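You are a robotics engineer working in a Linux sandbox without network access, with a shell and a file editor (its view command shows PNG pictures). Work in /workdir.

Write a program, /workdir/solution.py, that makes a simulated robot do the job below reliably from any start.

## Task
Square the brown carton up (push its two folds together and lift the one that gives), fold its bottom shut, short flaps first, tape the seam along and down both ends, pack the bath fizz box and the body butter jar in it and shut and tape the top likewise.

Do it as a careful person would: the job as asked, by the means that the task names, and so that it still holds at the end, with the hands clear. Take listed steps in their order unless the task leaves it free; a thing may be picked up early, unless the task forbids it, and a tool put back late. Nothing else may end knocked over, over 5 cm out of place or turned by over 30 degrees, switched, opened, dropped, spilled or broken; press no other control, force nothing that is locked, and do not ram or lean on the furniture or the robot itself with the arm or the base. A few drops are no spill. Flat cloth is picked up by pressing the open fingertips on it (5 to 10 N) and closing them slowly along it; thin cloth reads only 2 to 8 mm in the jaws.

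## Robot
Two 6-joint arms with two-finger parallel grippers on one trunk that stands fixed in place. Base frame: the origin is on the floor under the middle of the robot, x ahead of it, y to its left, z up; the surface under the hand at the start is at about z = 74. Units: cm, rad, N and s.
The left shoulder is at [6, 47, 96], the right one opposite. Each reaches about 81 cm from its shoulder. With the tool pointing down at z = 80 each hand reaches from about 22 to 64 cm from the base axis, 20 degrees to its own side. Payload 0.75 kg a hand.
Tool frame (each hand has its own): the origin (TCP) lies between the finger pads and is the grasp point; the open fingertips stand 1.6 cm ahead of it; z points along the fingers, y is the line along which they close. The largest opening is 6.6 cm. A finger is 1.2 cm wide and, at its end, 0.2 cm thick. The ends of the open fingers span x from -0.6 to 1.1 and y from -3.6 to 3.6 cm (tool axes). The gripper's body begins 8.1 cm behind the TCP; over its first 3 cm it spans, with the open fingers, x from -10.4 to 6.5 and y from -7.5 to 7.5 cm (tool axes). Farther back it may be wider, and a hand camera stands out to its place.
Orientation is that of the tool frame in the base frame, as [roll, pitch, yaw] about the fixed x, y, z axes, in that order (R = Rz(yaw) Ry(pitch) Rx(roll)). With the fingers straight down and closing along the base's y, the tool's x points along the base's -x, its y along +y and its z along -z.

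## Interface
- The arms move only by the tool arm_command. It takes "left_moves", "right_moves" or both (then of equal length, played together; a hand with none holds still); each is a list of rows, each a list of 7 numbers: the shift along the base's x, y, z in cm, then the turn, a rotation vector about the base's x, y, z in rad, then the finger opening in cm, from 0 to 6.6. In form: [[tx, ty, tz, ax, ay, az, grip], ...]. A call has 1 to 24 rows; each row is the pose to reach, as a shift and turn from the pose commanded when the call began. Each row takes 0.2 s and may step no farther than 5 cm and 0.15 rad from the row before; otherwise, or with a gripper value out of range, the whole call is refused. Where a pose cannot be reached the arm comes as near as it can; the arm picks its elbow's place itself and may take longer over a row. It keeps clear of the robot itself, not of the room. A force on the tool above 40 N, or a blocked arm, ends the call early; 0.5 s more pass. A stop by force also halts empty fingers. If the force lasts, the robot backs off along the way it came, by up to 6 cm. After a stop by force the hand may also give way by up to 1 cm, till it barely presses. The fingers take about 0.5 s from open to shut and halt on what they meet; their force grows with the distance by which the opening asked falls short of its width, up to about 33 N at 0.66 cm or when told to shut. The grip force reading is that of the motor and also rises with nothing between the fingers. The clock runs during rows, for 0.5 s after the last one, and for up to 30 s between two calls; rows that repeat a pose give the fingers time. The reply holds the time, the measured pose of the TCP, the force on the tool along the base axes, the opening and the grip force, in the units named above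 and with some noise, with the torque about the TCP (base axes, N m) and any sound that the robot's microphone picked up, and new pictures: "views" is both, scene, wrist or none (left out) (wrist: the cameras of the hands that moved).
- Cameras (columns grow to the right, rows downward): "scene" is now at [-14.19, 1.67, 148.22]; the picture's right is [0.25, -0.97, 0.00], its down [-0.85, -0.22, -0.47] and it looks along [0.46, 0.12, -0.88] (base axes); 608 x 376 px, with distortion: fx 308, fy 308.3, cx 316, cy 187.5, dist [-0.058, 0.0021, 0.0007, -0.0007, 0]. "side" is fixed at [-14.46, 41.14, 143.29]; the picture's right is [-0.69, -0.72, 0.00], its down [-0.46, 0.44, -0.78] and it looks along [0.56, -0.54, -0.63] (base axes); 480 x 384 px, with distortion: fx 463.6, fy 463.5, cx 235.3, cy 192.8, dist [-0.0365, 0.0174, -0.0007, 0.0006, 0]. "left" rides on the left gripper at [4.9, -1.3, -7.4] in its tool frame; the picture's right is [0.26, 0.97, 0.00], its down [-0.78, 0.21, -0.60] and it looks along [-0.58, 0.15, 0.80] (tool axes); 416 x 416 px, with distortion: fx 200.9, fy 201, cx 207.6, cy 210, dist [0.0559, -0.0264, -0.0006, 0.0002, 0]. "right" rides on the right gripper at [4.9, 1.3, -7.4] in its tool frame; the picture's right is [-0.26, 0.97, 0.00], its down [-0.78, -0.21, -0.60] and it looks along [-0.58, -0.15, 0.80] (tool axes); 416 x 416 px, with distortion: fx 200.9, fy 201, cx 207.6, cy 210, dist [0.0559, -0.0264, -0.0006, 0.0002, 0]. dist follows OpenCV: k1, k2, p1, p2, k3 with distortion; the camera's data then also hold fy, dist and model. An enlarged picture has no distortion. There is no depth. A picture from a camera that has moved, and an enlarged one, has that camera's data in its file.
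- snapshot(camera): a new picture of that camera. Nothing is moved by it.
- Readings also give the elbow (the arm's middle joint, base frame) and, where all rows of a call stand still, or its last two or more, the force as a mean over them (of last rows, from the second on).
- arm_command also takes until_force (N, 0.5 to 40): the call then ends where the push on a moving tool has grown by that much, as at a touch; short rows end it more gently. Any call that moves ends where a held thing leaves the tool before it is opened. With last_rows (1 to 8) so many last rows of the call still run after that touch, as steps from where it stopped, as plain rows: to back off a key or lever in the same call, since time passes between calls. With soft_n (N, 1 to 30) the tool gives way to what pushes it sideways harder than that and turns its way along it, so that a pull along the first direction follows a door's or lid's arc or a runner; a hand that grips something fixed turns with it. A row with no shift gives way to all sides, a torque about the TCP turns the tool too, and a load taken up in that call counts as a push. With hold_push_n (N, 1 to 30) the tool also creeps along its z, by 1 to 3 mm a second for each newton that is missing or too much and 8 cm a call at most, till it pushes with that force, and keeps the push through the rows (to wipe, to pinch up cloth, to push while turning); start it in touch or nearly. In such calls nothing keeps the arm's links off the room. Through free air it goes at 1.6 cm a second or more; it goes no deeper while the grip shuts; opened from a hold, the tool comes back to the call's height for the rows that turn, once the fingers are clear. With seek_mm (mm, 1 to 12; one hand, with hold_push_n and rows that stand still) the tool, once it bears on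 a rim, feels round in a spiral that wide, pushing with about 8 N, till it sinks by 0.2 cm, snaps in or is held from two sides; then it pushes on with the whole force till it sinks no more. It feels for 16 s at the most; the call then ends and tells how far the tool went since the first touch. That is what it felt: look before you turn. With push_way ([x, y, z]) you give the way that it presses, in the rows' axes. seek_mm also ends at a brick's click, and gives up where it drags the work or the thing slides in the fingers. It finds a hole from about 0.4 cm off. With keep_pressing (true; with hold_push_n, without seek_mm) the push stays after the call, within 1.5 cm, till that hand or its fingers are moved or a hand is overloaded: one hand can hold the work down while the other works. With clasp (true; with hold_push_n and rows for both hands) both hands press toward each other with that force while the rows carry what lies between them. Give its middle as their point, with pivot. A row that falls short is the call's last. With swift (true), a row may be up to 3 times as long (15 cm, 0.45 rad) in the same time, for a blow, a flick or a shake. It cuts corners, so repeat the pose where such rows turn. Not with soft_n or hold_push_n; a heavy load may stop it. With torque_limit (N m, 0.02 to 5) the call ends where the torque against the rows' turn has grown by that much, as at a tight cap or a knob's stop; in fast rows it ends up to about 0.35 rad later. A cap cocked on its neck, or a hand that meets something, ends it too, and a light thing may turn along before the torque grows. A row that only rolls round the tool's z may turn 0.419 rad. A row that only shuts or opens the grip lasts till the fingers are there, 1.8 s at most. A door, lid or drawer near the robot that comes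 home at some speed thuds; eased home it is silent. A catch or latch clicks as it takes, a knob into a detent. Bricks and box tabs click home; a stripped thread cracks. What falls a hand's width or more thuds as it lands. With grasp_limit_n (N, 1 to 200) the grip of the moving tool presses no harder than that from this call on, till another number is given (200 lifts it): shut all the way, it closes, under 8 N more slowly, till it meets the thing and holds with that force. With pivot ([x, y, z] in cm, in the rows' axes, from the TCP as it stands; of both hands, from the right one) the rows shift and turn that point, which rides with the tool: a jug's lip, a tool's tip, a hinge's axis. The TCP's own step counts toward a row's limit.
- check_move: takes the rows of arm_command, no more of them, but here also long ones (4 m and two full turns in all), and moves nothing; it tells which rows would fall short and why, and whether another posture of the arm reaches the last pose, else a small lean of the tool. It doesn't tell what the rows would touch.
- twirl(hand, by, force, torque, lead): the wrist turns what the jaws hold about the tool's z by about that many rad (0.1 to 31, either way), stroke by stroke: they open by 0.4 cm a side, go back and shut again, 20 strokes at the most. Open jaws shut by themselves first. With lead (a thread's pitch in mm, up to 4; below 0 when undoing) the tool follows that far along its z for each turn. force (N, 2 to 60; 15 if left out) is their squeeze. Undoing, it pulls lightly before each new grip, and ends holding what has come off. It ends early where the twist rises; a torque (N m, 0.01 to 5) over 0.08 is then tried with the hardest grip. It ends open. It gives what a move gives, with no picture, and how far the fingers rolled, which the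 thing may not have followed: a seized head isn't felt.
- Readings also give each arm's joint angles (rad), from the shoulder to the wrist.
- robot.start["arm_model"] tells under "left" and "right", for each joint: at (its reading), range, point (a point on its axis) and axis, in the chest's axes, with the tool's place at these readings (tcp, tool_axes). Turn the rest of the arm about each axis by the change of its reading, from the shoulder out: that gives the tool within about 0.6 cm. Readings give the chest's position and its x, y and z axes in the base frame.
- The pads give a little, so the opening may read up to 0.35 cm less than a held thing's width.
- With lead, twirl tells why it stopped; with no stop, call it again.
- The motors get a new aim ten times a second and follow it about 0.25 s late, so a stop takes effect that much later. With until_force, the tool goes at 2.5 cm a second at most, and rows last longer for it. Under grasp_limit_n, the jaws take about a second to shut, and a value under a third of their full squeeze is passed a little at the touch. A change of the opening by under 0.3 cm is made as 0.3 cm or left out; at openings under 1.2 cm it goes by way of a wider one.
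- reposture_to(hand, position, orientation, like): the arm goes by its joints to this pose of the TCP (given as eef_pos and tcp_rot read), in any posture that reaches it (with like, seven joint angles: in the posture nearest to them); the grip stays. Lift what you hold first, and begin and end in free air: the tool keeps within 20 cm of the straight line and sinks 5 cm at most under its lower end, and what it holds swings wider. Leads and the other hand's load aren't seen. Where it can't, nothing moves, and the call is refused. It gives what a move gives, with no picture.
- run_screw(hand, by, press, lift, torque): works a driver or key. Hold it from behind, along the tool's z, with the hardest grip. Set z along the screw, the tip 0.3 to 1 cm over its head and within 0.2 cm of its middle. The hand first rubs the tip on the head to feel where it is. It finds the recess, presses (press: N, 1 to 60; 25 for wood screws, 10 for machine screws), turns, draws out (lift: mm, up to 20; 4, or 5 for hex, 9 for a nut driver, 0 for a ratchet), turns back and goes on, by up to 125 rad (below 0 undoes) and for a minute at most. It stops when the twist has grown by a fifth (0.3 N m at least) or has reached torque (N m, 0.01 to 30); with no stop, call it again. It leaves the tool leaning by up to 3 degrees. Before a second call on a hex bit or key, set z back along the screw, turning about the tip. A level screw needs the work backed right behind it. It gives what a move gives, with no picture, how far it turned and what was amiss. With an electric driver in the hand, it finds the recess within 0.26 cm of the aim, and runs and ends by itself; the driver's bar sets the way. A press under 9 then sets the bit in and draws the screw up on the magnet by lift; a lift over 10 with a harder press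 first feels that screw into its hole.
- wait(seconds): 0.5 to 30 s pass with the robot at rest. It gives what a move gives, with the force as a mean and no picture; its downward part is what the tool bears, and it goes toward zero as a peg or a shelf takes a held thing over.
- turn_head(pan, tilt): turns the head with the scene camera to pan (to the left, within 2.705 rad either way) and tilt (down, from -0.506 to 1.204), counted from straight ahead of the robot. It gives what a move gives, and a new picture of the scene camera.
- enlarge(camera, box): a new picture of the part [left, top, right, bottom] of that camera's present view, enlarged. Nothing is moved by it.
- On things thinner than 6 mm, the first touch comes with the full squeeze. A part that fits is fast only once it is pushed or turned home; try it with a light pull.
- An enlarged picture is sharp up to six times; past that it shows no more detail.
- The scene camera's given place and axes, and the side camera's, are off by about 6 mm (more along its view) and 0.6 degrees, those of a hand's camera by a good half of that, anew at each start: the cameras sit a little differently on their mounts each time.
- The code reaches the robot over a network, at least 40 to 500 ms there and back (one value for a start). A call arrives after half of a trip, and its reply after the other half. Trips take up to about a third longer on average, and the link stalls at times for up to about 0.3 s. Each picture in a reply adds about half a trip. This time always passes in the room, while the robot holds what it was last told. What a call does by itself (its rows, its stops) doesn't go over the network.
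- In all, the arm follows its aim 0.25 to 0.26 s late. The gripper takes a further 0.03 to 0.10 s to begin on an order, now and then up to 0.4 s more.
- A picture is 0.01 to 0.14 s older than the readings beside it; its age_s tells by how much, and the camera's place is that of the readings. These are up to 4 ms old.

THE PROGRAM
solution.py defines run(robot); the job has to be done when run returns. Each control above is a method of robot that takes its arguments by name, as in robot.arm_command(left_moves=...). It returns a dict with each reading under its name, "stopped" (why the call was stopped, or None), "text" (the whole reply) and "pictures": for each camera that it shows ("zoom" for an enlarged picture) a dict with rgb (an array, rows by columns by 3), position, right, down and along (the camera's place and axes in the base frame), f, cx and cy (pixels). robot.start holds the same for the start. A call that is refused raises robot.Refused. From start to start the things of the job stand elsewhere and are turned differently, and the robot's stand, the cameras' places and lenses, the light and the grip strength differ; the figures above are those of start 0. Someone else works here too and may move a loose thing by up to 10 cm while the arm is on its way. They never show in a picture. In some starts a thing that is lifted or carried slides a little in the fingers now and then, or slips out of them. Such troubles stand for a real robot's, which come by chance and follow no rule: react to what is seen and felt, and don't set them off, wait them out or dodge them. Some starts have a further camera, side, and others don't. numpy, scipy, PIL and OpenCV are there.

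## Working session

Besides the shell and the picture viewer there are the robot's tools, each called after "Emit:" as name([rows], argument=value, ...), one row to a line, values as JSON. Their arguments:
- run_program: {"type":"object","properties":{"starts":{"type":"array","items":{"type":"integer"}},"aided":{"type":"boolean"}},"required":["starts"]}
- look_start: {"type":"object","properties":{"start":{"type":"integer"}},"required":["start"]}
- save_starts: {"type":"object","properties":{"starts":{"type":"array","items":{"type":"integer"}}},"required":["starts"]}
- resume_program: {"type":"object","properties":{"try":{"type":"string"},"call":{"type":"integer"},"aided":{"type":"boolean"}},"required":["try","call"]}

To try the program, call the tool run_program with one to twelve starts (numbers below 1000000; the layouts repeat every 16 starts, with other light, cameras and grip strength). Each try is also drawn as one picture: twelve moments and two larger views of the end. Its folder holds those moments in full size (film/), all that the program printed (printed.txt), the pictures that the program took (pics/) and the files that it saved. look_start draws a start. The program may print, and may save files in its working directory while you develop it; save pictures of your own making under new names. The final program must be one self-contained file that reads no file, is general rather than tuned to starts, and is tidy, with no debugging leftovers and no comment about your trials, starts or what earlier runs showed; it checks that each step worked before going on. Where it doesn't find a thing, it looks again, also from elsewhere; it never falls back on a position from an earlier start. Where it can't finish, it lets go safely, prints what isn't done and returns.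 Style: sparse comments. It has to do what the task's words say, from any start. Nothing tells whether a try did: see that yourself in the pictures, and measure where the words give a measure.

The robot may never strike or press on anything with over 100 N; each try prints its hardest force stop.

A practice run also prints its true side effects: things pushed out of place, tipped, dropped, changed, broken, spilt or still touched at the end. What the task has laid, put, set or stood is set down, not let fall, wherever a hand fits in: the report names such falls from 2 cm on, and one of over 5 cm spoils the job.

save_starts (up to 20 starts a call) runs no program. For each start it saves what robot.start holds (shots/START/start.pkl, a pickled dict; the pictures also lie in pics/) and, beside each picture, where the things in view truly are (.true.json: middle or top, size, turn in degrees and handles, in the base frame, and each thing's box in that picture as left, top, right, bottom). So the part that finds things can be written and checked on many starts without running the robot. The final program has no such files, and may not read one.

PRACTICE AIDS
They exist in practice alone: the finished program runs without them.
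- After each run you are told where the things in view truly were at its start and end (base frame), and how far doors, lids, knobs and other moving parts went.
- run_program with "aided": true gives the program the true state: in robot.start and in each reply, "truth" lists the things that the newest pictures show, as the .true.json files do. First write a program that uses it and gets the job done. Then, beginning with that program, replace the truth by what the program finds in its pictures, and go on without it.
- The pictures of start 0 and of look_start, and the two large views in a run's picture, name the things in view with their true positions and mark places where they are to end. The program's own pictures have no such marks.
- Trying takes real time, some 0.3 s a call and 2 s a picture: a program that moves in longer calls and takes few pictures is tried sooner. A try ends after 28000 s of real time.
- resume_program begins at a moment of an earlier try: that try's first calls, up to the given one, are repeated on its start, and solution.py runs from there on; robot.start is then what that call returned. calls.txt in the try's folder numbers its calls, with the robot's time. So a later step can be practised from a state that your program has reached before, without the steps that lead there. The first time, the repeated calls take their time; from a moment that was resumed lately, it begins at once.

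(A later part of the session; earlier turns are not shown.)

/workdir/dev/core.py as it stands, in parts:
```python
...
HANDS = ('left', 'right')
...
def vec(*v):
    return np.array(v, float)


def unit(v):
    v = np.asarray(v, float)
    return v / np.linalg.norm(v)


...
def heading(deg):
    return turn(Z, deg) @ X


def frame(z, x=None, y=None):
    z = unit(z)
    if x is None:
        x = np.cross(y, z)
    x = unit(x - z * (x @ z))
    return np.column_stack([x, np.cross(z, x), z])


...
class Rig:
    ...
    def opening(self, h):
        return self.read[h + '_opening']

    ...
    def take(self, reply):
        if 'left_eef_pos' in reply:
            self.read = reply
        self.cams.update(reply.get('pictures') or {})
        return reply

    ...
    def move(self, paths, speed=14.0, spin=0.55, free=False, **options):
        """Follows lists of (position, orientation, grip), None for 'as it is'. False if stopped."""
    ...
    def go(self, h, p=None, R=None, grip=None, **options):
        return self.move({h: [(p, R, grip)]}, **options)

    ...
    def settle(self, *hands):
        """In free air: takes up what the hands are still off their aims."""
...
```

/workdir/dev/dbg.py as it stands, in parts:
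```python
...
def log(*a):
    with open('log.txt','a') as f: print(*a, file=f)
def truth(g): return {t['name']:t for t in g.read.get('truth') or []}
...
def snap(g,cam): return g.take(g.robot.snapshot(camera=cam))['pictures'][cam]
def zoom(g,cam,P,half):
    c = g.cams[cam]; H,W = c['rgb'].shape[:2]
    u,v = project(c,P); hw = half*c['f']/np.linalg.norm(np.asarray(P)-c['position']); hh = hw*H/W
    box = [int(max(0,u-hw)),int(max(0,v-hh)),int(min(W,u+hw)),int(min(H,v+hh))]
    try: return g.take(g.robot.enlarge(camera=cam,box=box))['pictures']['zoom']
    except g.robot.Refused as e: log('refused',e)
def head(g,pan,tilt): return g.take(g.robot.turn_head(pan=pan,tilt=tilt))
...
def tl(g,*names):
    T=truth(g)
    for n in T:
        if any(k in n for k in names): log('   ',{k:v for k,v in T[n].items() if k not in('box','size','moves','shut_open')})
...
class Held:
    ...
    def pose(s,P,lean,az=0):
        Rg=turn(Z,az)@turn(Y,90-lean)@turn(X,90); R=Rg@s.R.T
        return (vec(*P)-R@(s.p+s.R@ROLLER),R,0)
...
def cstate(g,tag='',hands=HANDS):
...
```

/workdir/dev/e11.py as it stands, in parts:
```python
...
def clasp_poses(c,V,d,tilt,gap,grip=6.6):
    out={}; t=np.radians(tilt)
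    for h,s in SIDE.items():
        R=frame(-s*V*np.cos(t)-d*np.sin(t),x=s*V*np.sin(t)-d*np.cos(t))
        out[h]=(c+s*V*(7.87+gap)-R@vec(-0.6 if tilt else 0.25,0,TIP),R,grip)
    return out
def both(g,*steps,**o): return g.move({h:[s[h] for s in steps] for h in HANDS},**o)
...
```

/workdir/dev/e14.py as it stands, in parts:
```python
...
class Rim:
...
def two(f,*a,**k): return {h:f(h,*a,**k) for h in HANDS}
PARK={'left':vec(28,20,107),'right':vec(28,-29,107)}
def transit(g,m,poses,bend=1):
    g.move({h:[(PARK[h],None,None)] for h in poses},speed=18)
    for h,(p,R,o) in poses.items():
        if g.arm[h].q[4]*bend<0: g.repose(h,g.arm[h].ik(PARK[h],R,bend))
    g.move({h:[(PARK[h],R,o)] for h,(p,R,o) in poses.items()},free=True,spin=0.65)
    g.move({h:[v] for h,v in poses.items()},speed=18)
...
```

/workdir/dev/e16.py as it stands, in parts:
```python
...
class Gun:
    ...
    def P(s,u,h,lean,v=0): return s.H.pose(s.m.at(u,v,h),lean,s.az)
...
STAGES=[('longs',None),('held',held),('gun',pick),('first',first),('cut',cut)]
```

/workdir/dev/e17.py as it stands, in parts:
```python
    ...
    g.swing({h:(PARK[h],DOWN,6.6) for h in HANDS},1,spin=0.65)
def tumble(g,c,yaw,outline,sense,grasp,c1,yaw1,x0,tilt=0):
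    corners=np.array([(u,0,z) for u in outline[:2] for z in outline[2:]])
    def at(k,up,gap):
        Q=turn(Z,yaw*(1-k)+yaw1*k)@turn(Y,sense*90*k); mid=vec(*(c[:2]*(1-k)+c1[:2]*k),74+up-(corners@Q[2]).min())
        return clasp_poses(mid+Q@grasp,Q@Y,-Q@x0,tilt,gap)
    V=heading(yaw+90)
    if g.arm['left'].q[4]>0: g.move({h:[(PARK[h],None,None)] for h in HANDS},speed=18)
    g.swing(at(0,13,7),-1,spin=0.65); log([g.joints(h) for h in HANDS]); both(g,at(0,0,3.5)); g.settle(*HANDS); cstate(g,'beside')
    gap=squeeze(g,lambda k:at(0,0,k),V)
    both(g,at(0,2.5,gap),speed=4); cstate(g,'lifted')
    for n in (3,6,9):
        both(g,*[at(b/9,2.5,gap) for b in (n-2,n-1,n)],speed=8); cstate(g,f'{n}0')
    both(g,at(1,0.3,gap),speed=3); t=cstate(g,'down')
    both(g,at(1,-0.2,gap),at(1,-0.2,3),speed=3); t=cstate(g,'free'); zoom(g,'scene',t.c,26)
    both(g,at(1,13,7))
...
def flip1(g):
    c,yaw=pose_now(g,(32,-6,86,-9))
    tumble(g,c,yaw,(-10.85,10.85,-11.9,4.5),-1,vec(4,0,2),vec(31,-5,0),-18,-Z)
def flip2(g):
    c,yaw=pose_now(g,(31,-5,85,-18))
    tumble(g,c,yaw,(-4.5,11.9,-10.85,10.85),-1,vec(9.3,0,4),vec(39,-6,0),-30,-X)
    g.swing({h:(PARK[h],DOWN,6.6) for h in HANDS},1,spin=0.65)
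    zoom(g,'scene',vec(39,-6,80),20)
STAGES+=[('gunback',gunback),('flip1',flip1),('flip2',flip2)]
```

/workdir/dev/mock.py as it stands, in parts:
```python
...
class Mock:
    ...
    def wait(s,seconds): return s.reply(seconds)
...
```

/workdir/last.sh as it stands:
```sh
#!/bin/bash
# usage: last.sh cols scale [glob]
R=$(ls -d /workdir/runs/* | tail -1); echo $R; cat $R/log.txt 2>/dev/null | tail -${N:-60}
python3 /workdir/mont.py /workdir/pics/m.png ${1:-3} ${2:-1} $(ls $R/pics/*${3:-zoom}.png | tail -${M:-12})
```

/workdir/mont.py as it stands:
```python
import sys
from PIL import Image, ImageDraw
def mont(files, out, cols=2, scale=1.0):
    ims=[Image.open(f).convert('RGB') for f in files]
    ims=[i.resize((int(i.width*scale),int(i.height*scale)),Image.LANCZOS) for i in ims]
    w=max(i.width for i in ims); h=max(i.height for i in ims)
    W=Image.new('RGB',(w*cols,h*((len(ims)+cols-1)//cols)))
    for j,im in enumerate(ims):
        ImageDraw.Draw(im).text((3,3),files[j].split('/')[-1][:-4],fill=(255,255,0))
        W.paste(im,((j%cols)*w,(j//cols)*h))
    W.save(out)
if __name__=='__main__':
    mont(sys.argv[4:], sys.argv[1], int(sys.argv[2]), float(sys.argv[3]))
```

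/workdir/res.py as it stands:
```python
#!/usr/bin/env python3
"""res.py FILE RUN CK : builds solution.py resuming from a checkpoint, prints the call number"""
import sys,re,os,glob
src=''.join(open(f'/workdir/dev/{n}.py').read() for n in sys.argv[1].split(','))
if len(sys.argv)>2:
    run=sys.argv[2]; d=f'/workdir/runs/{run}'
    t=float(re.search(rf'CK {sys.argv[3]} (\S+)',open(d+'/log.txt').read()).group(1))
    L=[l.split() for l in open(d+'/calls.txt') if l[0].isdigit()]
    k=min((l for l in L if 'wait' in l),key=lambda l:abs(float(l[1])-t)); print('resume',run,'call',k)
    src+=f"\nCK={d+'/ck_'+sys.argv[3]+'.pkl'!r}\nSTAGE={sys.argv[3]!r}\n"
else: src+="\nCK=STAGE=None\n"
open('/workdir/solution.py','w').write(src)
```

```bash
cd /workdir && cat $(ls -d runs/* | tail -1)/log.txt | cut -c1-300
```

```text
   no gun
[-4.2   0.01 -2.21] [[ 0.95  0.04  0.3 ]
 [ 0.04 -1.   -0.  ]
 [ 0.3   0.01 -0.96]]
33 -14 62 7.6,1.2,88.9 right hand would fall short: row 3 (row 3: the arm would meet the robot's body; short by 1.3 cm and 0.0 rad; no clear posture reaches the last pose from here; it does with the tool turned by [-0.227, 0.105, -0.087] rad about the b
33 -14 57 8.6,1.0,91.2 every row is in reach
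33 -14 52 9.8,0.7,92.3 every row is in reach
33 -14 47 11.1,0.4,93.4 every row is in reach
36 -14 62 10.6,1.2,88.9 right hand would fall short: row 3 (row 3: the arm would meet the robot's body; short by 1.3 cm and 0.0 rad; no clear posture reaches the last pose from here; it does with the tool turned by [-0.227, 0.105, -0.087] rad about the b
36 -14 57 11.6,1.0,91.2 every row is in reach
36 -14 52 12.8,0.7,92.3 every row is in reach
36 -14 47 14.1,0.4,93.4 every row is in reach
36 0 62 9.6,-5.1,88.9 right hand would fall short: row 3 (row 3: the arm would meet the robot's body; short by 1.3 cm and 0.0 rad; no clear posture reaches the last pose from here; it does with the tool turned by [-0.244, 0.052, -0.087] rad about the b
36 0 57 10.7,-5.1,91.2 every row is in reach
36 0 52 11.9,-5.1,92.3 every row is in reach
36 0 47 13.2,-5.1,93.4 every row is in reach
36 -30 62 13.5,8.0,88.9 right hand would fall short: row 1, 3 (row 1: the arm can't take that pose from this posture; short by 5.6 cm and 0.105 rad; no clear posture reaches the last pose from here; it does with the tool turned by [-0.175, 0.175, -0.087]
36 -30 57 14.5,7.4,91.2 right hand would fall short: row 1 (row 1: the arm can't take that pose from this posture; short by 5.6 cm and 0.105 rad; another posture of the arm reaches the last pose)
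36 -30 52 15.5,6.8,92.3 right hand would fall short: row 1 (row 1: the arm can't take that pose from this posture; short by 5.6 cm and 0.105 rad; another posture of the arm reaches the last pose)
36 -30 47 16.7,6.2,93.4 right hand would fall short: row 1 (row 1: the arm can't take that pose from this posture; short by 5.6 cm and 0.105 rad; another posture of the arm reaches the last pose)
39 -14 62 13.6,1.2,88.9 right hand would fall short: row 3 (row 3: the arm would meet the robot's body; short by 1.3 cm and 0.0 rad; no clear posture reaches the last pose from here; it does with the tool turned by [-0.227, 0.105, -0.087] rad about the b
39 -14 57 14.6,1.0,91.2 every row is in reach
39 -14 52 15.8,0.7,92.3 every row is in reach
39 -14 47 17.1,0.4,93.4 every row is in reach
39 -30 62 16.5,8.0,88.9 right hand would fall short: row 1, 2, 3 (row 1: the arm can't take that pose from this posture; short by 4.2 cm and 0.087 rad; no clear posture reaches the last pose from here; it does with the tool turned by [-0.175, 0.175, -0.0
39 -30 57 17.5,7.4,91.2 right hand would fall short: row 1, 2, 3 (row 1: the arm can't take that pose from this posture; short by 4.2 cm and 0.087 rad; another posture of the arm reaches the last pose)
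39 -30 52 18.5,6.8,92.3 right hand would fall short: row 1, 2, 3 (row 1: the arm can't take that pose from this posture; short by 4.2 cm and 0.087 rad; another posture of the arm reaches the last pose)
39 -30 47 19.7,6.2,93.4 right hand would fall short: row 1, 2, 3 (row 1: the arm can't take that pose from this posture; short by 4.2 cm and 0.087 rad; another posture of the arm reaches the last pose)
probe t=348 | l 34.9,6.7,98.5 e=0.0,0.1,0.5 F=12,-10,-1 | r 35.8,-23.1,120.0 e=-0.3,-0.1,0.2 F=-11,2,-11 
CK probe 352.7
```

```bash
cd /workdir && ls runs/03[2-9]*/pics | head -80 | tr '\n' ' '; ls pics | tr '\n' ' '; ls shots/7/pics
```

```text
runs/032_start44/pics: 165_zoom.json 165_zoom.png 171_scene.json 171_scene.png 178_scene.json 178_scene.png 179_scene.json 179_scene.png 181_scene.json 181_scene.png 183_scene.json 183_scene.png 188_right.json 188_right.png 194_zoom.json 194_zoom.png 196_zoom.json 196_zoom.png 197_right.json 197_right.png 198_scene.json 198_scene.png  runs/033_start44/pics: 202_scene.json 202_scene.png 207_zoom.json 207_zoom.png 208_left.json 208_left.png 211_zoom.json 211_zoom.png 212_left.json 212_left.png 214_zoom.json 214_zoom.png 215_left.json 215_left.png 217_zoom.json 217_zoom.png 218_left.json 218_left.png 220_zoom.json 220_zoom.png 221_left.json 221_left.png 223_zoom.json 223_zoom.png 224_left.json 224_left.png 226_zoom.json 226_zoom.png 227_left.json 227_left.png 230_zoom.json 230_zoom.png 231_left.json 231_left.png 232_scene.json 232_scene.png  runs/034_start44/pics: 183_scene.json 183_scene.png 185_scene.json 185_scene.png 197_zoom.json 197_zoom.png 198_scene.json 198_scene.png 200_zoom.json 200_zoom.png 201_scene.json 201_scene.png  runs/035_start44/pics: 169_scene.json 169_scene.png 171_scene.json all0.png all1.png lay.png m.png m2.png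 000_left.json
000_left.png
000_left.true.json
000_right.json
000_right.png
000_right.true.json
000_scene.json
000_scene.png
000_scene.true.json
000_side.json
000_side.png
000_side.true.json
```

```bash
cd /workdir && python3 - <<'EOF'
s=open('dev/e17.py').read()
s=s.replace("x0,tilt=0):","x0,tilt=(0,0)):")
s=s.replace("return clasp_poses(mid+Q@grasp,Q@Y,-Q@x0,tilt,gap)","return {h:clasp_poses(mid+Q@grasp,Q@Y,-Q@x0,t,gap)[h] for h,t in zip(HANDS,tilt)}")
s=s.replace("-1,vec(4,0,2),vec(31,-5,0),-18,-Z)","1,vec(-4.7,0,2),vec(36,-5,0),-15,-Z)")
s=s.replace("(31,-5,85,-18)","(36,-5,85,-15)")
s=s.replace("(-4.5,11.9,-10.85,10.85),-1,vec(9.3,0,4),vec(39,-6,0),-30,-X)","(-11.9,4.5,-10.85,10.85),1,vec(-2,0,4.7),vec(38,-4,0),-15,X,(50,22))")
s=s.replace("STAGES+=[","""def up_rim(g,tag='rim'):
    snap(g,'scene'); m=Rim(g,tag)
    if 'mock' in os.getcwd(): m.c=vec(38,-4,78.5); m.o=m.c+3.9*Z; m.U=heading(-15); m.V=np.cross(Z,m.U)
    return m
def splay2(g):
    m=up_rim(g); pose=lambda f,**k: two(m.long,f,22,off=-0.6,**k)
    transit(g,m,pose(20,up=6)); both(g,pose(20)); g.settle(*HANDS); cstate(g,'ready')
    for fs in ((0,-15,-30,-45,-60),(-75,-90,-105)):
        both(g,*[pose(f) for f in fs],speed=7); cstate(g,f'f {fs[-1]}')
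    both(g,pose(-80),pose(-50,up=1),pose(-50,up=9),speed=10); cstate(g,'back')
    g.move({h:[(PARK[h],None,None)] for h in HANDS},speed=18)
def pack1(g,name,u,v,slide,off,tilt):
    head(g,0.3,0.85); t=truth(g)[name]; c=vec(*t['centre']); a=g.arm['left']; top=t['foot_top_z'][1]; H=t['size'][2]
    if 'box' in name: d=heading(t['yaw']); d=d*np.sign(d@(c-a.shoulder))
    else: d=unit((c-a.shoulder)*vec(1,1,0))
    lean=lambda d: frame(d*np.sin(np.radians(tilt))-Z*np.cos(np.radians(tilt)),x=-d)
    R=lean(d); p=vec(c[0],c[1],top-0.6)+off*d
    g.move({'left':[(p+16*Z,R,6.6)]},free=True); g.go('left',p+5*Z); g.settle('left'); snap(g,'left'); cstate(g,'over',('left',))
    g.go('left',p,speed=5); g.go('left',grip=0,grasp_limit_n=12); g.take(g.robot.wait(seconds=0.5)); log(g.opening('left'),g.read['left_gripper_force']); tl(g,name)
    g.go('left',vec(p[0],p[1],98),speed=10); tl(g,name)
    head(g,0.05,0.85); m=up_rim(g); R=lean(m.U); P=lambda u,h: m.at(u+off,v,h-3.8-3.9+H-0.6)
    g.go('left',P(u,18),R); g.settle('left'); g.go('left',P(u,6),speed=8); cstate(g,'in',('left',)); tl(g,name); zoom(g,'scene',m.c+4*Z,20)
    g.go('left',P(u,0.3),speed=4); tl(g,name); g.go('left',P(u+slide,0),speed=3); cstate(g,'down',('left',)); tl(g,name); zoom(g,'scene',m.c+4*Z,20)
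    g.go('left',grip=min(6.6,g.opening('left')+1.2)); g.go('left',P(u,6),speed=6); g.go('left',P(u-1,20)); cstate(g,'out',('left',)); tl(g,name)
def pack(g):
    pack1(g,'body butter jar',6,2,1.3,0,30)
    pack1(g,'bath fizz box',-2.3,-2.3,0,1.8,18)
    g.go('left',PARK['left']); zoom(g,'scene',vec(38,-4,82),20)
STAGES+=[""").replace("('flip2',flip2)]","('flip2',flip2),('splay2',splay2),('packed',pack)]")
open('dev/e17.py','w').write(s)
EOF
./res.py core,dbg,e11,e14,e15,e16,e17 041_start44 gunback && python3 dev/mock.py 12 2>&1 | tail -20
```

```text
resume 041_start44 call ['226', '374.4', 's', 'wait']
  File "/workdir/solution.py", line 747, in pack
    pack1(g,'bath fizz box',-2.3,-2.3,0,1.8,18)
    ~~~~~^^^^^^^^^^^^^^^^^^^^^^^^^^^^^^^^^^^^^^
  File "/workdir/solution.py", line 742, in pack1
    g.go('left',P(u,18),R); g.settle('left'); g.go('left',P(u,6),speed=8); cstate(g,'in',('left',)); tl(g,name); zoom(g,'scene',m.c+4*Z,20)
    ~~~~^^^^^^^^^^^^^^^^^^
  File "/workdir/solution.py", line 272, in go
    return self.move({h: [(p, R, grip)]}, **options)
           ~~~~~~~~~^^^^^^^^^^^^^^^^^^^^^^^^^^^^^^^^
  File "/workdir/solution.py", line 224, in move
    rows = self.plan(paths, min(speed, 20), min(spin, 0.65), free)
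  File "/workdir/solution.py", line 213, in plan
    for row in self.stretch(dict(q), last, speed, spin, free):
               ~~~~~~~~~~~~^^^^^^^^^^^^^^^^^^^^^^^^^^^^^^^^^^
  File "/workdir/solution.py", line 195, in stretch
    row = {h: joints(h, todo[-1], rows[-1][h]) for h in start}
              ~~~~~~^^^^^^^^^^^^^^^^^^^^^^^^^^
  File "/workdir/solution.py", line 187, in joints
    raise Trouble(f'the {h} hand cannot reach {np.round(aim[h][0])}')
<run_path>.Trouble: the left hand cannot reach [37. -6. 97.]
```

```bash
cd /workdir && python3 - <<'EOF'
s=open('dev/e17.py').read()
s=s.replace("g.go('left',vec(p[0],p[1],98),speed=10)","g.go('left',vec(p[0],p[1],95),speed=10)")
s=s.replace("g.go('left',P(u,18),R); g.settle('left')","g.go('left',P(u,16)+(4-v)*m.V,R); g.settle('left')")
s=s.replace("g.go('left',P(u-1,20))","g.go('left',P(u-1,16)+(4-v)*m.V)")
open('dev/e17.py','w').write(s)
EOF
./res.py core,dbg,e11,e14,e15,e16,e17 041_start44 gunback && python3 dev/mock.py 12 2>&1 | tail -5
```

```text
resume 041_start44 call ['226', '374.4', 's', 'wait']
calls 112 clock 156
left qmin [ 0.39 -0.25  0.81 -2.42 -1.45 -1.59] qmax [1.12 1.01 2.39 0.44 1.61 2.56]
right qmin [ 0.26 -0.47  1.65 -1.39 -1.63 -1.58] qmax [0.94 0.67 2.8  0.46 1.6  2.54]
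```

Emit:
resume_program(try="041_start44", call=226, aided=true)

```text
start 44: the program ran to its end; ended at 527 s after 104 calls; force stops 0; side effects: none; picture: runs/044_start44/film.png
truly, at the start (base frame, cm): brown carton middle [34.7, -1.9, 74.2], turned -87.0 degrees; bath fizz box middle [46.5, 24.7, 77.4], turned -86.0 degrees; brown carton inside top [31.0, -2.1, 81.8], turned -87.0 degrees; body butter jar middle [37.4, 24.5, 77.6], turned -89.0 degrees; brown carton left wall middle [34.6, 1.1, 74.8], turned to 2.0 degrees (shut 90.0, open 0.0); order board middle [41.7, 24.6, 74.4], turned -89.0 degrees; brown carton left top flap middle [42.3, 1.5, 74.8], turned to 0.0 degrees (shut 90.0, open 0.0); brown carton left bottom flap middle [26.9, 0.6, 74.8], turned to 0.0 degrees (shut 90.0, open 0.0); brown carton front top flap middle [42.9, -1.5, 74.2], turned to 0.0 degrees (shut 90.0, open 0.0); brown carton front bottom flap middle [26.6, -2.4, 74.2], turned to 0.0 degrees (shut 90.0, open 0.0); brown carton back wall middle [35.6, -16.9, 75.1], turned to 178.0 degrees (shut 90.0, open 0.0); brown carton back top flap middle [43.7, -16.5, 75.1], turned to 0.0 degrees (shut 90.0, open 0.0); brown carton back bottom flap middle [27.4, -17.4, 75.1], turned to 0.0 degrees (shut 90.0, open 0.0); brown carton right wall middle [35.7, -19.9, 74.4], turned to 2.0 degrees (shut 90.0, open 0.0); brown carton right top flap middle [43.5, -19.5, 74.4], turned to -0.0 degrees (shut 90.0, open 0.0); brown carton right bottom flap middle [28.0, -20.3, 74.4], turned to -0.0 degrees (shut 90.0, open 0.0)
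truly, at the end (base frame, cm): brown carton middle [40.3, 3.9, 78.5], turned -14.0 degrees; bath fizz box middle [35.9, -5.0, 77.2], turned -15.0 degrees; brown carton inside top [38.3, -3.5, 74.8], turned -14.0 degrees; body butter jar middle [46.4, -3.7, 77.4], turned -71.0 degrees; brown carton back top flap middle [36.1, -13.9, 85.3], turned to -49.0 degrees (shut 90.0, open 0.0); brown carton front top flap middle [41.0, 6.7, 85.3], turned to -49.8 degrees (shut 90.0, open 0.0); brown carton left top flap middle [28.3, -1.0, 86.2], turned to 0.9 degrees (shut 90.0, open 0.0); brown carton back wall middle [36.8, -11.1, 78.5], turned to 91.7 degrees (shut 90.0, open 0.0); brown carton left wall middle [28.2, -0.9, 78.5], turned to 88.3 degrees (shut 90.0, open 0.0); order board middle [41.7, 24.6, 74.4], turned -89.0 degrees; red tape gun middle [41.8, -43.2, 76.9], turned 7.0 degrees; brown carton right top flap middle [48.8, -6.2, 86.2], turned to 1.4 degrees (shut 90.0, open 0.0); brown carton left bottom flap middle [31.9, -1.8, 74.6], turned to 89.8 degrees (shut 90.0, open 0.0); brown carton back bottom flap middle [37.8, -7.4, 74.2], turned to 90.1 degrees (shut 90.0, open 0.0); brown carton front bottom flap middle [39.3, 0.2, 74.2], turned to 90.1 degrees (shut 90.0, open 0.0); brown carton right wall middle [48.9, -6.3, 78.5], turned to 88.3 degrees (shut 90.0, open 0.0)
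truly, parts that move: brown carton left wall turns from 90 (shut) to 0 (open) degrees: 2 at the start, 2 to 88.4 on the way, 88.3 at the end; brown carton left top flap turns from 90 (shut) to 0 (open) degrees: 0 at the start, 0 to 2.9 on the way, 0.9 at the end; brown carton left bottom flap turns from 90 (shut) to 0 (open) degrees: 0 at the start, 0 to 90 on the way, 89.8 at the end; brown carton front top flap turns from 90 (shut) to 0 (open) degrees: 0 at the start, -99.9 to 0.1 on the way, -49.8 at the end; brown carton front bottom flap turns from 90 (shut) to 0 (open) degrees: 0 at the start, 0 to 90.3 on the way, 90.1 at the end; brown carton back wall turns from 90 (shut) to 0 (open) degrees: 178 at the start, 91.6 to 178 on the way, 91.7 at the end; brown carton back top flap turns from 90 (shut) to 0 (open) degrees: 0 at the start, -98.7 to 0.5 on the way, -49 at the end; brown carton back bottom flap turns from 90 (shut) to 0 (open) degrees: 0 at the start, 0 to 90.2 on the way, 90.1 at the end
```

```bash
cd /workdir && N=70 ./last.sh 3 0.8 | sed 's/B\[90 90 90 90\]//; s/th=88//' | cut -c1-190 | tail -n +10
```

```text
down t=397 c=37.4,-5.0,84.9 e1=-0.01,-0.03,1.00 top=-0.92,0.39,0.00   T[-0 0 1 1] | l 40.8,1.9,89.8 e=0.7,0.3,-0.1 F=-10,8,8 | r 36.6,-13.0,90.4 e=0.4,-0.2,0.5 F=-8,-7,9 
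free t=399 c=37.4,-5.0,84.9 e1=-0.01,-0.03,1.00 top=-0.92,0.38,-0.00   T[-0 0 1 1] | l 41.1,5.0,88.7 e=0.1,0.1,-0.6 F=11,-8,-9 | r 35.1,-16.0,89.5 e=-0.2,0.0,0.1 F=7,4,-9 
flip1 t=401 c=37.4,-5.0,84.9 e1=-0.01,-0.03,1.00 top=-0.92,0.38,-0.00   T[-0 0 1 1] | l 42.2,8.9,102.1 e=0.2,0.1,-0.4 F=-2,-1,-7 | r 34.0,-19.9,102.7 e=-0.3,0.1,0.1 F=-1,-0,-9 
CK flip1 402.5
now t=402 c=37.4,-5.0,84.9 e1=-0.01,-0.03,1.00 top=-0.92,0.38,-0.00   T[-0 0 1 1] | l 42.2,8.9,102.1 e=0.2,0.1,-0.4 F=-2,-1,-8 | r 34.0,-19.9,102.7 e=-0.4,0.0,0.2 F=-1,-0,-10 
[array([ 0.62,  0.17,  2.23, -0.6 , -0.9 , -1.18]), array([ 0.97, -0.27,  2.76,  0.22, -0.94, -1.7 ])]
beside t=412 c=37.4,-5.0,84.9 e1=-0.01,-0.03,1.00 top=-0.92,0.38,-0.00   T[-0 0 1 1] | l 40.2,6.5,89.3 e=-0.1,-0.1,-0.2 F=4,-4,3 | r 31.6,-15.0,89.5 e=0.0,0.1,-0.1 F=-4,-4,4 
squeeze -0.4 f=0 t=414 c=37.4,-5.0,84.9 e1=-0.01,-0.03,1.00 top=-0.92,0.38,-0.00   T[-0 0 1 1] | l 38.8,2.9,89.3 e=-0.1,-0.0,-0.3 F=-6,7,6 | r 33.1,-11.5,89.4 e=-0.0,0.1,-0.2 F=-2,-8,6 
squeeze -0.7 f=2 t=415 c=37.4,-4.9,84.9 e1=-0.01,-0.03,1.00 top=-0.93,0.38,-0.00   T[-0 0 1 1] | l 38.8,2.8,89.2 e=0.0,0.1,-0.3 F=-6,8,5 | r 33.2,-11.3,89.3 e=-0.0,-0.0,-0.2 F=-4,-8,6 
squeeze -1.0 f=10 t=416 c=37.5,-4.8,84.9 e1=-0.01,-0.03,1.00 top=-0.93,0.37,0.00   T[-0 0 1 1] | l 39.1,2.8,89.2 e=0.4,0.4,-0.3 F=-5,12,6 | r 33.4,-11.1,89.3 e=0.1,-0.1,-0.2 F=-5,-12,8 
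squeeze -1.3 f=14 t=417 c=37.6,-4.6,84.9 e1=-0.01,-0.03,1.00 top=-0.93,0.36,-0.00   T[-0 0 1 1] | l 39.4,2.8,89.2 e=0.8,0.7,-0.4 F=-3,13,6 | r 33.6,-11.0,89.4 e=0.1,-0.3,-0.2 F=-6,-14,8 
squeeze -1.6 f=21 t=418 c=37.8,-4.5,84.9 e1=-0.01,-0.02,1.00 top=-0.94,0.35,-0.00   T[-0 0 1 1] | l 39.7,2.9,89.0 e=1.2,1.1,-0.5 F=-3,17,6 | r 33.8,-10.9,89.4 e=0.2,-0.4,-0.2 F=-8,-17,10 
lifted t=419 c=37.5,-4.7,86.2 e1=0.00,0.01,1.00 top=-0.94,0.34,0.00   T[-0 0 1 1] | l 39.3,2.8,91.0 e=0.8,0.9,-1.0 F=9,-0,-12 | r 33.7,-11.0,90.9 e=0.2,-0.6,-1.1 F=2,-2,-15 
30 t=421 c=37.9,-4.3,87.2 e1=0.48,-0.14,0.87 top=-0.81,0.31,0.50   T[-0 0 1 1] | l 41.9,2.6,92.0 e=1.1,1.3,-1.0 F=2,10,-9 | r 36.5,-11.7,91.8 e=0.1,-0.6,-1.1 F=-6,-11,-12 
60 t=424 c=37.7,-3.9,82.3 e1=0.88,-0.27,0.38 top=-0.36,0.13,0.92   T[-0 0 1 1] | l 43.9,2.5,88.7 e=0.9,1.4,-0.9 F=-8,18,1 | r 39.0,-12.2,88.5 e=0.0,-0.6,-0.8 F=-12,-16,4 
90 t=426 c=38.1,-3.5,78.5 e1=0.97,-0.25,-0.00 top=0.00,0.00,1.00   T[-0 0 1 1] | l 45.1,2.7,82.5 e=0.8,1.4,-0.1 F=-13,20,9 | r 40.9,-12.4,81.9 e=0.1,-0.9,-0.5 F=-13,-18,9 
down t=427 c=38.5,-3.8,78.5 e1=0.96,-0.26,-0.00 top=0.00,0.00,1.00   T[-0 0 1 1] | l 45.7,2.5,82.5 e=1.4,1.2,2.1 F=-0,17,26 | r 41.0,-12.6,79.4 e=0.1,-1.1,-0.9 F=-11,-18,9 
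free t=430 c=38.5,-3.9,78.5 e1=0.96,-0.27,0.00 top=-0.00,0.00,1.00   T[-0 0 1 1] | l 45.0,5.9,79.8 e=-0.4,0.2,-0.1 F=14,-9,-6 | r 39.3,-16.0,79.4 e=-0.3,-0.0,-0.3 F=8,4,-10 
flip2 t=440 c=38.5,-3.9,78.5 e1=0.96,-0.27,0.00 top=-0.00,0.00,1.00  B[90 90 - 90] T[-0 0 1 1] | l 27.6,20.3,105.5 e=-0.4,0.3,0.1 F=9,-11,4 | r 27.9,-29.1,105.6 e=-0.1,-0.1,0.2 F=1,-0,-7 
CK flip2 442.0
rim t=442 c=38.5,-3.9,78.5 e1=0.96,-0.27,0.00 top=-0.00,0.00,1.00  B[90 90 - 90] T[-0 0 1 1] | l 27.5,20.2,105.5 e=-0.5,0.2,0.1 F=7,-10,4 | r 27.9,-29.1,105.6 e=-0.1,-0.1,0.2 F=1,-0,-7 
ready t=451 c=38.6,-3.8,78.5 e1=0.96,-0.27,-0.00 top=0.00,-0.00,1.00   T[-6 -3 1 1] | l 39.8,1.2,87.6 e=-0.1,0.1,-0.3 F=-15,11,1 | r 37.2,-9.0,87.7 e=0.1,-0.0,-0.2 F=-9,-8,1 
f -60 t=454 c=38.4,-3.8,78.5 e1=0.96,-0.27,-0.00 top=0.00,0.00,1.00   T[-50 -48 1 1] | l 41.6,7.5,86.9 e=-0.1,-0.4,0.8 F=12,-14,2 | r 35.6,-15.5,86.9 e=0.4,0.3,0.8 F=10,12,2 
f -105 t=455 c=38.4,-3.8,78.5 e1=0.96,-0.27,-0.00 top=0.00,0.00,1.00   T[-100 -99 1 1] | l 42.0,8.7,82.1 e=0.0,-0.1,0.2 F=2,-4,8 | r 35.1,-16.7,82.0 e=0.2,0.0,0.1 F=3,3,9 
back t=458 c=38.4,-3.8,78.5 e1=0.96,-0.27,0.00 top=-0.00,0.00,1.00   T[-50 -49 1 1] | l 41.7,7.6,95.7 e=0.1,0.4,-0.2 F=0,1,-7 | r 35.5,-15.3,95.7 e=0.1,-0.1,-0.2 F=1,-1,-8 
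splay2 t=460 c=38.4,-3.8,78.5 e1=0.96,-0.27,0.00 top=-0.00,0.00,1.00  B[90 90 - 90] T[-50 -49 1 1] | l 28.0,19.9,105.9 e=0.1,0.4,0.4 F=9,-7,3 | r 28.3,-28.6,105.5 e=0.1,-0.1,0.0 F=8,6,4 
CK splay2 460.8
over t=469 c=38.4,-3.8,78.5 e1=0.96,-0.27,0.00 top=-0.00,0.00,1.00   T[-50 -49 1 1] | l 38.0,24.1,83.3 e=-0.1,0.0,-0.0 F=10,-5,-5 
5.65 12.0
    {'name': 'body butter jar', 'centre': [37.4, 24.5, 77.6], 'yaw': -89.0, 'tilt': 0, 'foot_top_z': [74.9, 80.3]}
    {'name': 'body butter jar', 'centre': [37.5, 24.6, 92.6], 'yaw': -88.0, 'tilt': 0, 'foot_top_z': [89.9, 95.4]}
rim t=477 c=38.4,-3.8,78.5 e1=0.96,-0.27,0.00 top=-0.00,0.00,1.00  B[90 - 90 90] T[-50 -49 1 1] | l 38.0,24.2,93.6 e=-0.1,0.1,-0.0 F=1,0,-11 | r 28.3,-28.7,105.6 e=0.1,-0.2,0.0 F=8,6,3 
in t=483 c=38.4,-3.8,78.5 e1=0.96,-0.27,0.00 top=-0.00,0.00,1.00   T[-50 -49 1 1] | l 45.5,-3.8,84.1 e=0.0,-0.1,-0.0 F=2,-3,2 
    {'name': 'body butter jar', 'centre': [45.1, -3.5, 83.0], 'yaw': -71.0, 'tilt': 2, 'foot_top_z': [80.1, 85.8]}
    {'name': 'body butter jar', 'centre': [45.1, -3.5, 77.5], 'yaw': -72.0, 'tilt': 2, 'foot_top_z': [74.7, 80.3]}
down t=487 c=38.6,-3.9,78.5 e1=0.96,-0.27,0.00 top=-0.00,0.00,1.00   T[-50 -49 1 1] | l 46.8,-4.3,78.6 e=0.1,-0.2,0.5 F=-13,20,5 
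    {'name': 'body butter jar', 'centre': [46.5, -3.9, 77.5], 'yaw': -71.0, 'tilt': 2, 'foot_top_z': [74.7, 80.3]}
out t=492 c=38.7,-3.4,78.5 e1=0.96,-0.27,-0.00 top=0.00,0.00,1.00   T[-50 -49 1 1] | l 45.3,-1.7,95.0 e=0.2,-0.1,0.9 F=2,-3,-5 
    {'name': 'body butter jar', 'centre': [46.5, -3.7, 77.4], 'yaw': -72.0, 'tilt': 0, 'foot_top_z': [74.7, 80.1]}
over t=499 c=38.7,-3.4,78.5 e1=0.96,-0.27,-0.00 top=0.00,0.00,1.00   T[-50 -49 1 1] | l 46.5,22.3,82.7 e=-0.1,-0.1,-0.1 F=2,-0,4 
4.79 10.5
    {'name': 'bath fizz box', 'centre': [46.3, 24.6, 77.4], 'yaw': -86.0, 'tilt': 0, 'foot_top_z': [74.9, 79.9]}
    {'name': 'bath fizz box', 'centre': [46.3, 24.6, 93.0], 'yaw': -86.0, 'tilt': 0, 'foot_top_z': [90.4, 95.5]}
rim t=508 c=38.7,-3.4,78.5 e1=0.96,-0.27,0.00 top=-0.00,0.00,1.00  B[90 - 90 90] T[-50 -49 1 1] | l 46.5,22.4,93.3 e=-0.1,0.0,-0.2 F=4,-0,-7 | r 28.2,-28.7,105.6 e=0.1,-0.3,0.0 F=7,6,2 
in t=514 c=38.7,-3.4,78.5 e1=0.96,-0.27,-0.00 top=0.00,0.00,1.00   T[-50 -49 1 1] | l 38.1,-5.7,83.5 e=-0.0,-0.1,-0.1 F=-10,21,-0 
    {'name': 'bath fizz box', 'centre': [36.0, -4.9, 83.0], 'yaw': -16.0, 'tilt': 0, 'foot_top_z': [80.5, 85.5]}
    {'name': 'bath fizz box', 'centre': [36.0, -4.8, 77.2], 'yaw': -15.0, 'tilt': 0, 'foot_top_z': [74.7, 79.8]}
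down t=518 c=38.7,-3.4,78.5 e1=0.96,-0.27,-0.00 top=0.00,-0.00,1.00   T[-50 -49 1 1] | l 38.0,-5.7,77.7 e=-0.1,-0.0,0.2 F=-4,9,7 
    {'name': 'bath fizz box', 'centre': [36.0, -4.8, 77.2], 'yaw': -15.0, 'tilt': 0, 'foot_top_z': [74.7, 79.8]}
out t=523 c=38.6,-3.6,78.5 e1=0.97,-0.25,-0.00 top=-0.00,-0.00,1.00   T[-50 -49 1 1] | l 38.9,0.7,94.2 e=0.1,-0.0,0.6 F=11,-17,1 
    {'name': 'bath fizz box', 'centre': [35.9, -5.0, 77.2], 'yaw': -15.0, 'tilt': 0, 'foot_top_z': [74.7, 79.7]}
packed t=525 c=38.5,-3.6,78.5 e1=0.97,-0.25,-0.00 top=0.00,-0.00,1.00  B[90 90 - 90] T[-50 -49 1 1] | l 28.3,20.0,106.7 e=-0.2,0.2,1.2 F=6,-10,5 | r 28.2,-28.7,105.6 e=0.1,-0.3,0.0 F=8,6,3 
CK packed 526.6
```

```bash
cd /workdir && head -9 runs/044_start44/log.txt | sed 's/B\[90 90 90 90\]//; s/th=88//' | cut -c1-190; ls runs/044_start44/pics | grep png | tr '\n' ' '
```

```text
now t=374 c=32.2,-6.2,85.9 e1=-0.99,0.16,-0.00 top=0.00,-0.00,-1.00   T[0 0 0 -] | l 27.8,20.0,106.3 e=-0.2,0.1,0.9 F=4,-3,-4 | r 27.5,-28.6,105.9 e=-0.5,0.4,0.5 F=0,1,-8 
[array([ 0.53,  0.22,  2.21, -1.28, -1.33,  0.66]), array([ 0.34, -0.16,  2.75, -1.15, -1.32,  0.48])]
beside t=386 c=32.2,-6.2,85.9 e1=-0.99,0.16,-0.00 top=0.00,-0.00,-1.00   T[0 0 0 0] | l 29.2,5.8,87.9 e=-0.2,0.1,-0.2 F=4,-1,3 | r 25.6,-16.6,88.1 e=-0.2,0.0,-0.1 F=5,3,4 
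squeeze -0.4 f=18 t=388 c=32.3,-6.2,85.9 e1=-0.99,0.16,0.00 top=-0.00,0.00,-1.00   T[0 0 0 0] | l 29.1,2.1,87.5 e=0.3,0.2,-0.6 F=-7,16,8 | r 26.4,-13.0,87.8 e=0.0,-0.1,-0.3 F=-6,-14,-7 
lifted t=390 c=31.7,-6.2,87.3 e1=-0.98,0.17,0.12 top=-0.12,-0.01,-0.99   T[-0 0 0 0] | l 28.9,2.1,89.6 e=0.1,0.2,-1.0 F=8,-4,-12 | r 26.1,-12.9,90.4 e=-0.3,-0.1,-0.2 F=4,1,-14 
30 t=392 c=33.2,-6.0,92.1 e1=-0.80,0.19,0.57 top=-0.56,0.10,-0.82   T[-0 0 1 0] | l 32.5,2.3,95.9 e=0.4,0.2,-0.5 F=-1,4,-8 | r 29.3,-12.8,96.4 e=0.1,-0.2,-0.2 F=-2,-5,-12 
60 t=394 c=34.5,-5.6,92.3 e1=-0.40,0.15,0.91 top=-0.88,0.22,-0.42   T[-0 0 1 0] | l 36.6,2.2,96.6 e=0.5,0.3,-0.4 F=-10,9,4 | r 32.8,-12.8,97.0 e=0.1,-0.2,0.0 F=-10,-8,4 
90 t=396 c=37.5,-5.1,86.4 e1=-0.17,0.04,0.98 top=-0.91,0.37,-0.17   T[-0 0 1 3] | l 40.5,2.0,91.5 e=0.4,0.3,-0.5 F=-10,9,4 | r 36.4,-12.9,92.3 e=0.1,-0.1,0.3 F=-7,-4,6 
down t=397 c=37.4,-5.0,84.9 e1=-0.01,-0.03,1.00 top=-0.92,0.39,0.00   T[-0 0 1 1] | l 40.8,1.9,89.8 e=0.7,0.3,-0.1 F=-10,8,8 | r 36.6,-13.0,90.4 e=0.4,-0.2,0.5 F=-8,-7,9 
275_scene.png 292_zoom.png 294_scene.png 296_scene.png 314_zoom.png 320_zoom.png 321_scene.png 323_scene.png 333_scene.png 335_scene.png 339_left.png 344_scene.png 345_scene.png 349_zoom.png 352_zoom.png 356_scene.png 360_left.png 365_scene.png 366_scene.png 370_zoom.png 373_zoom.png 378_zoom.png 379_scene.png 
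```

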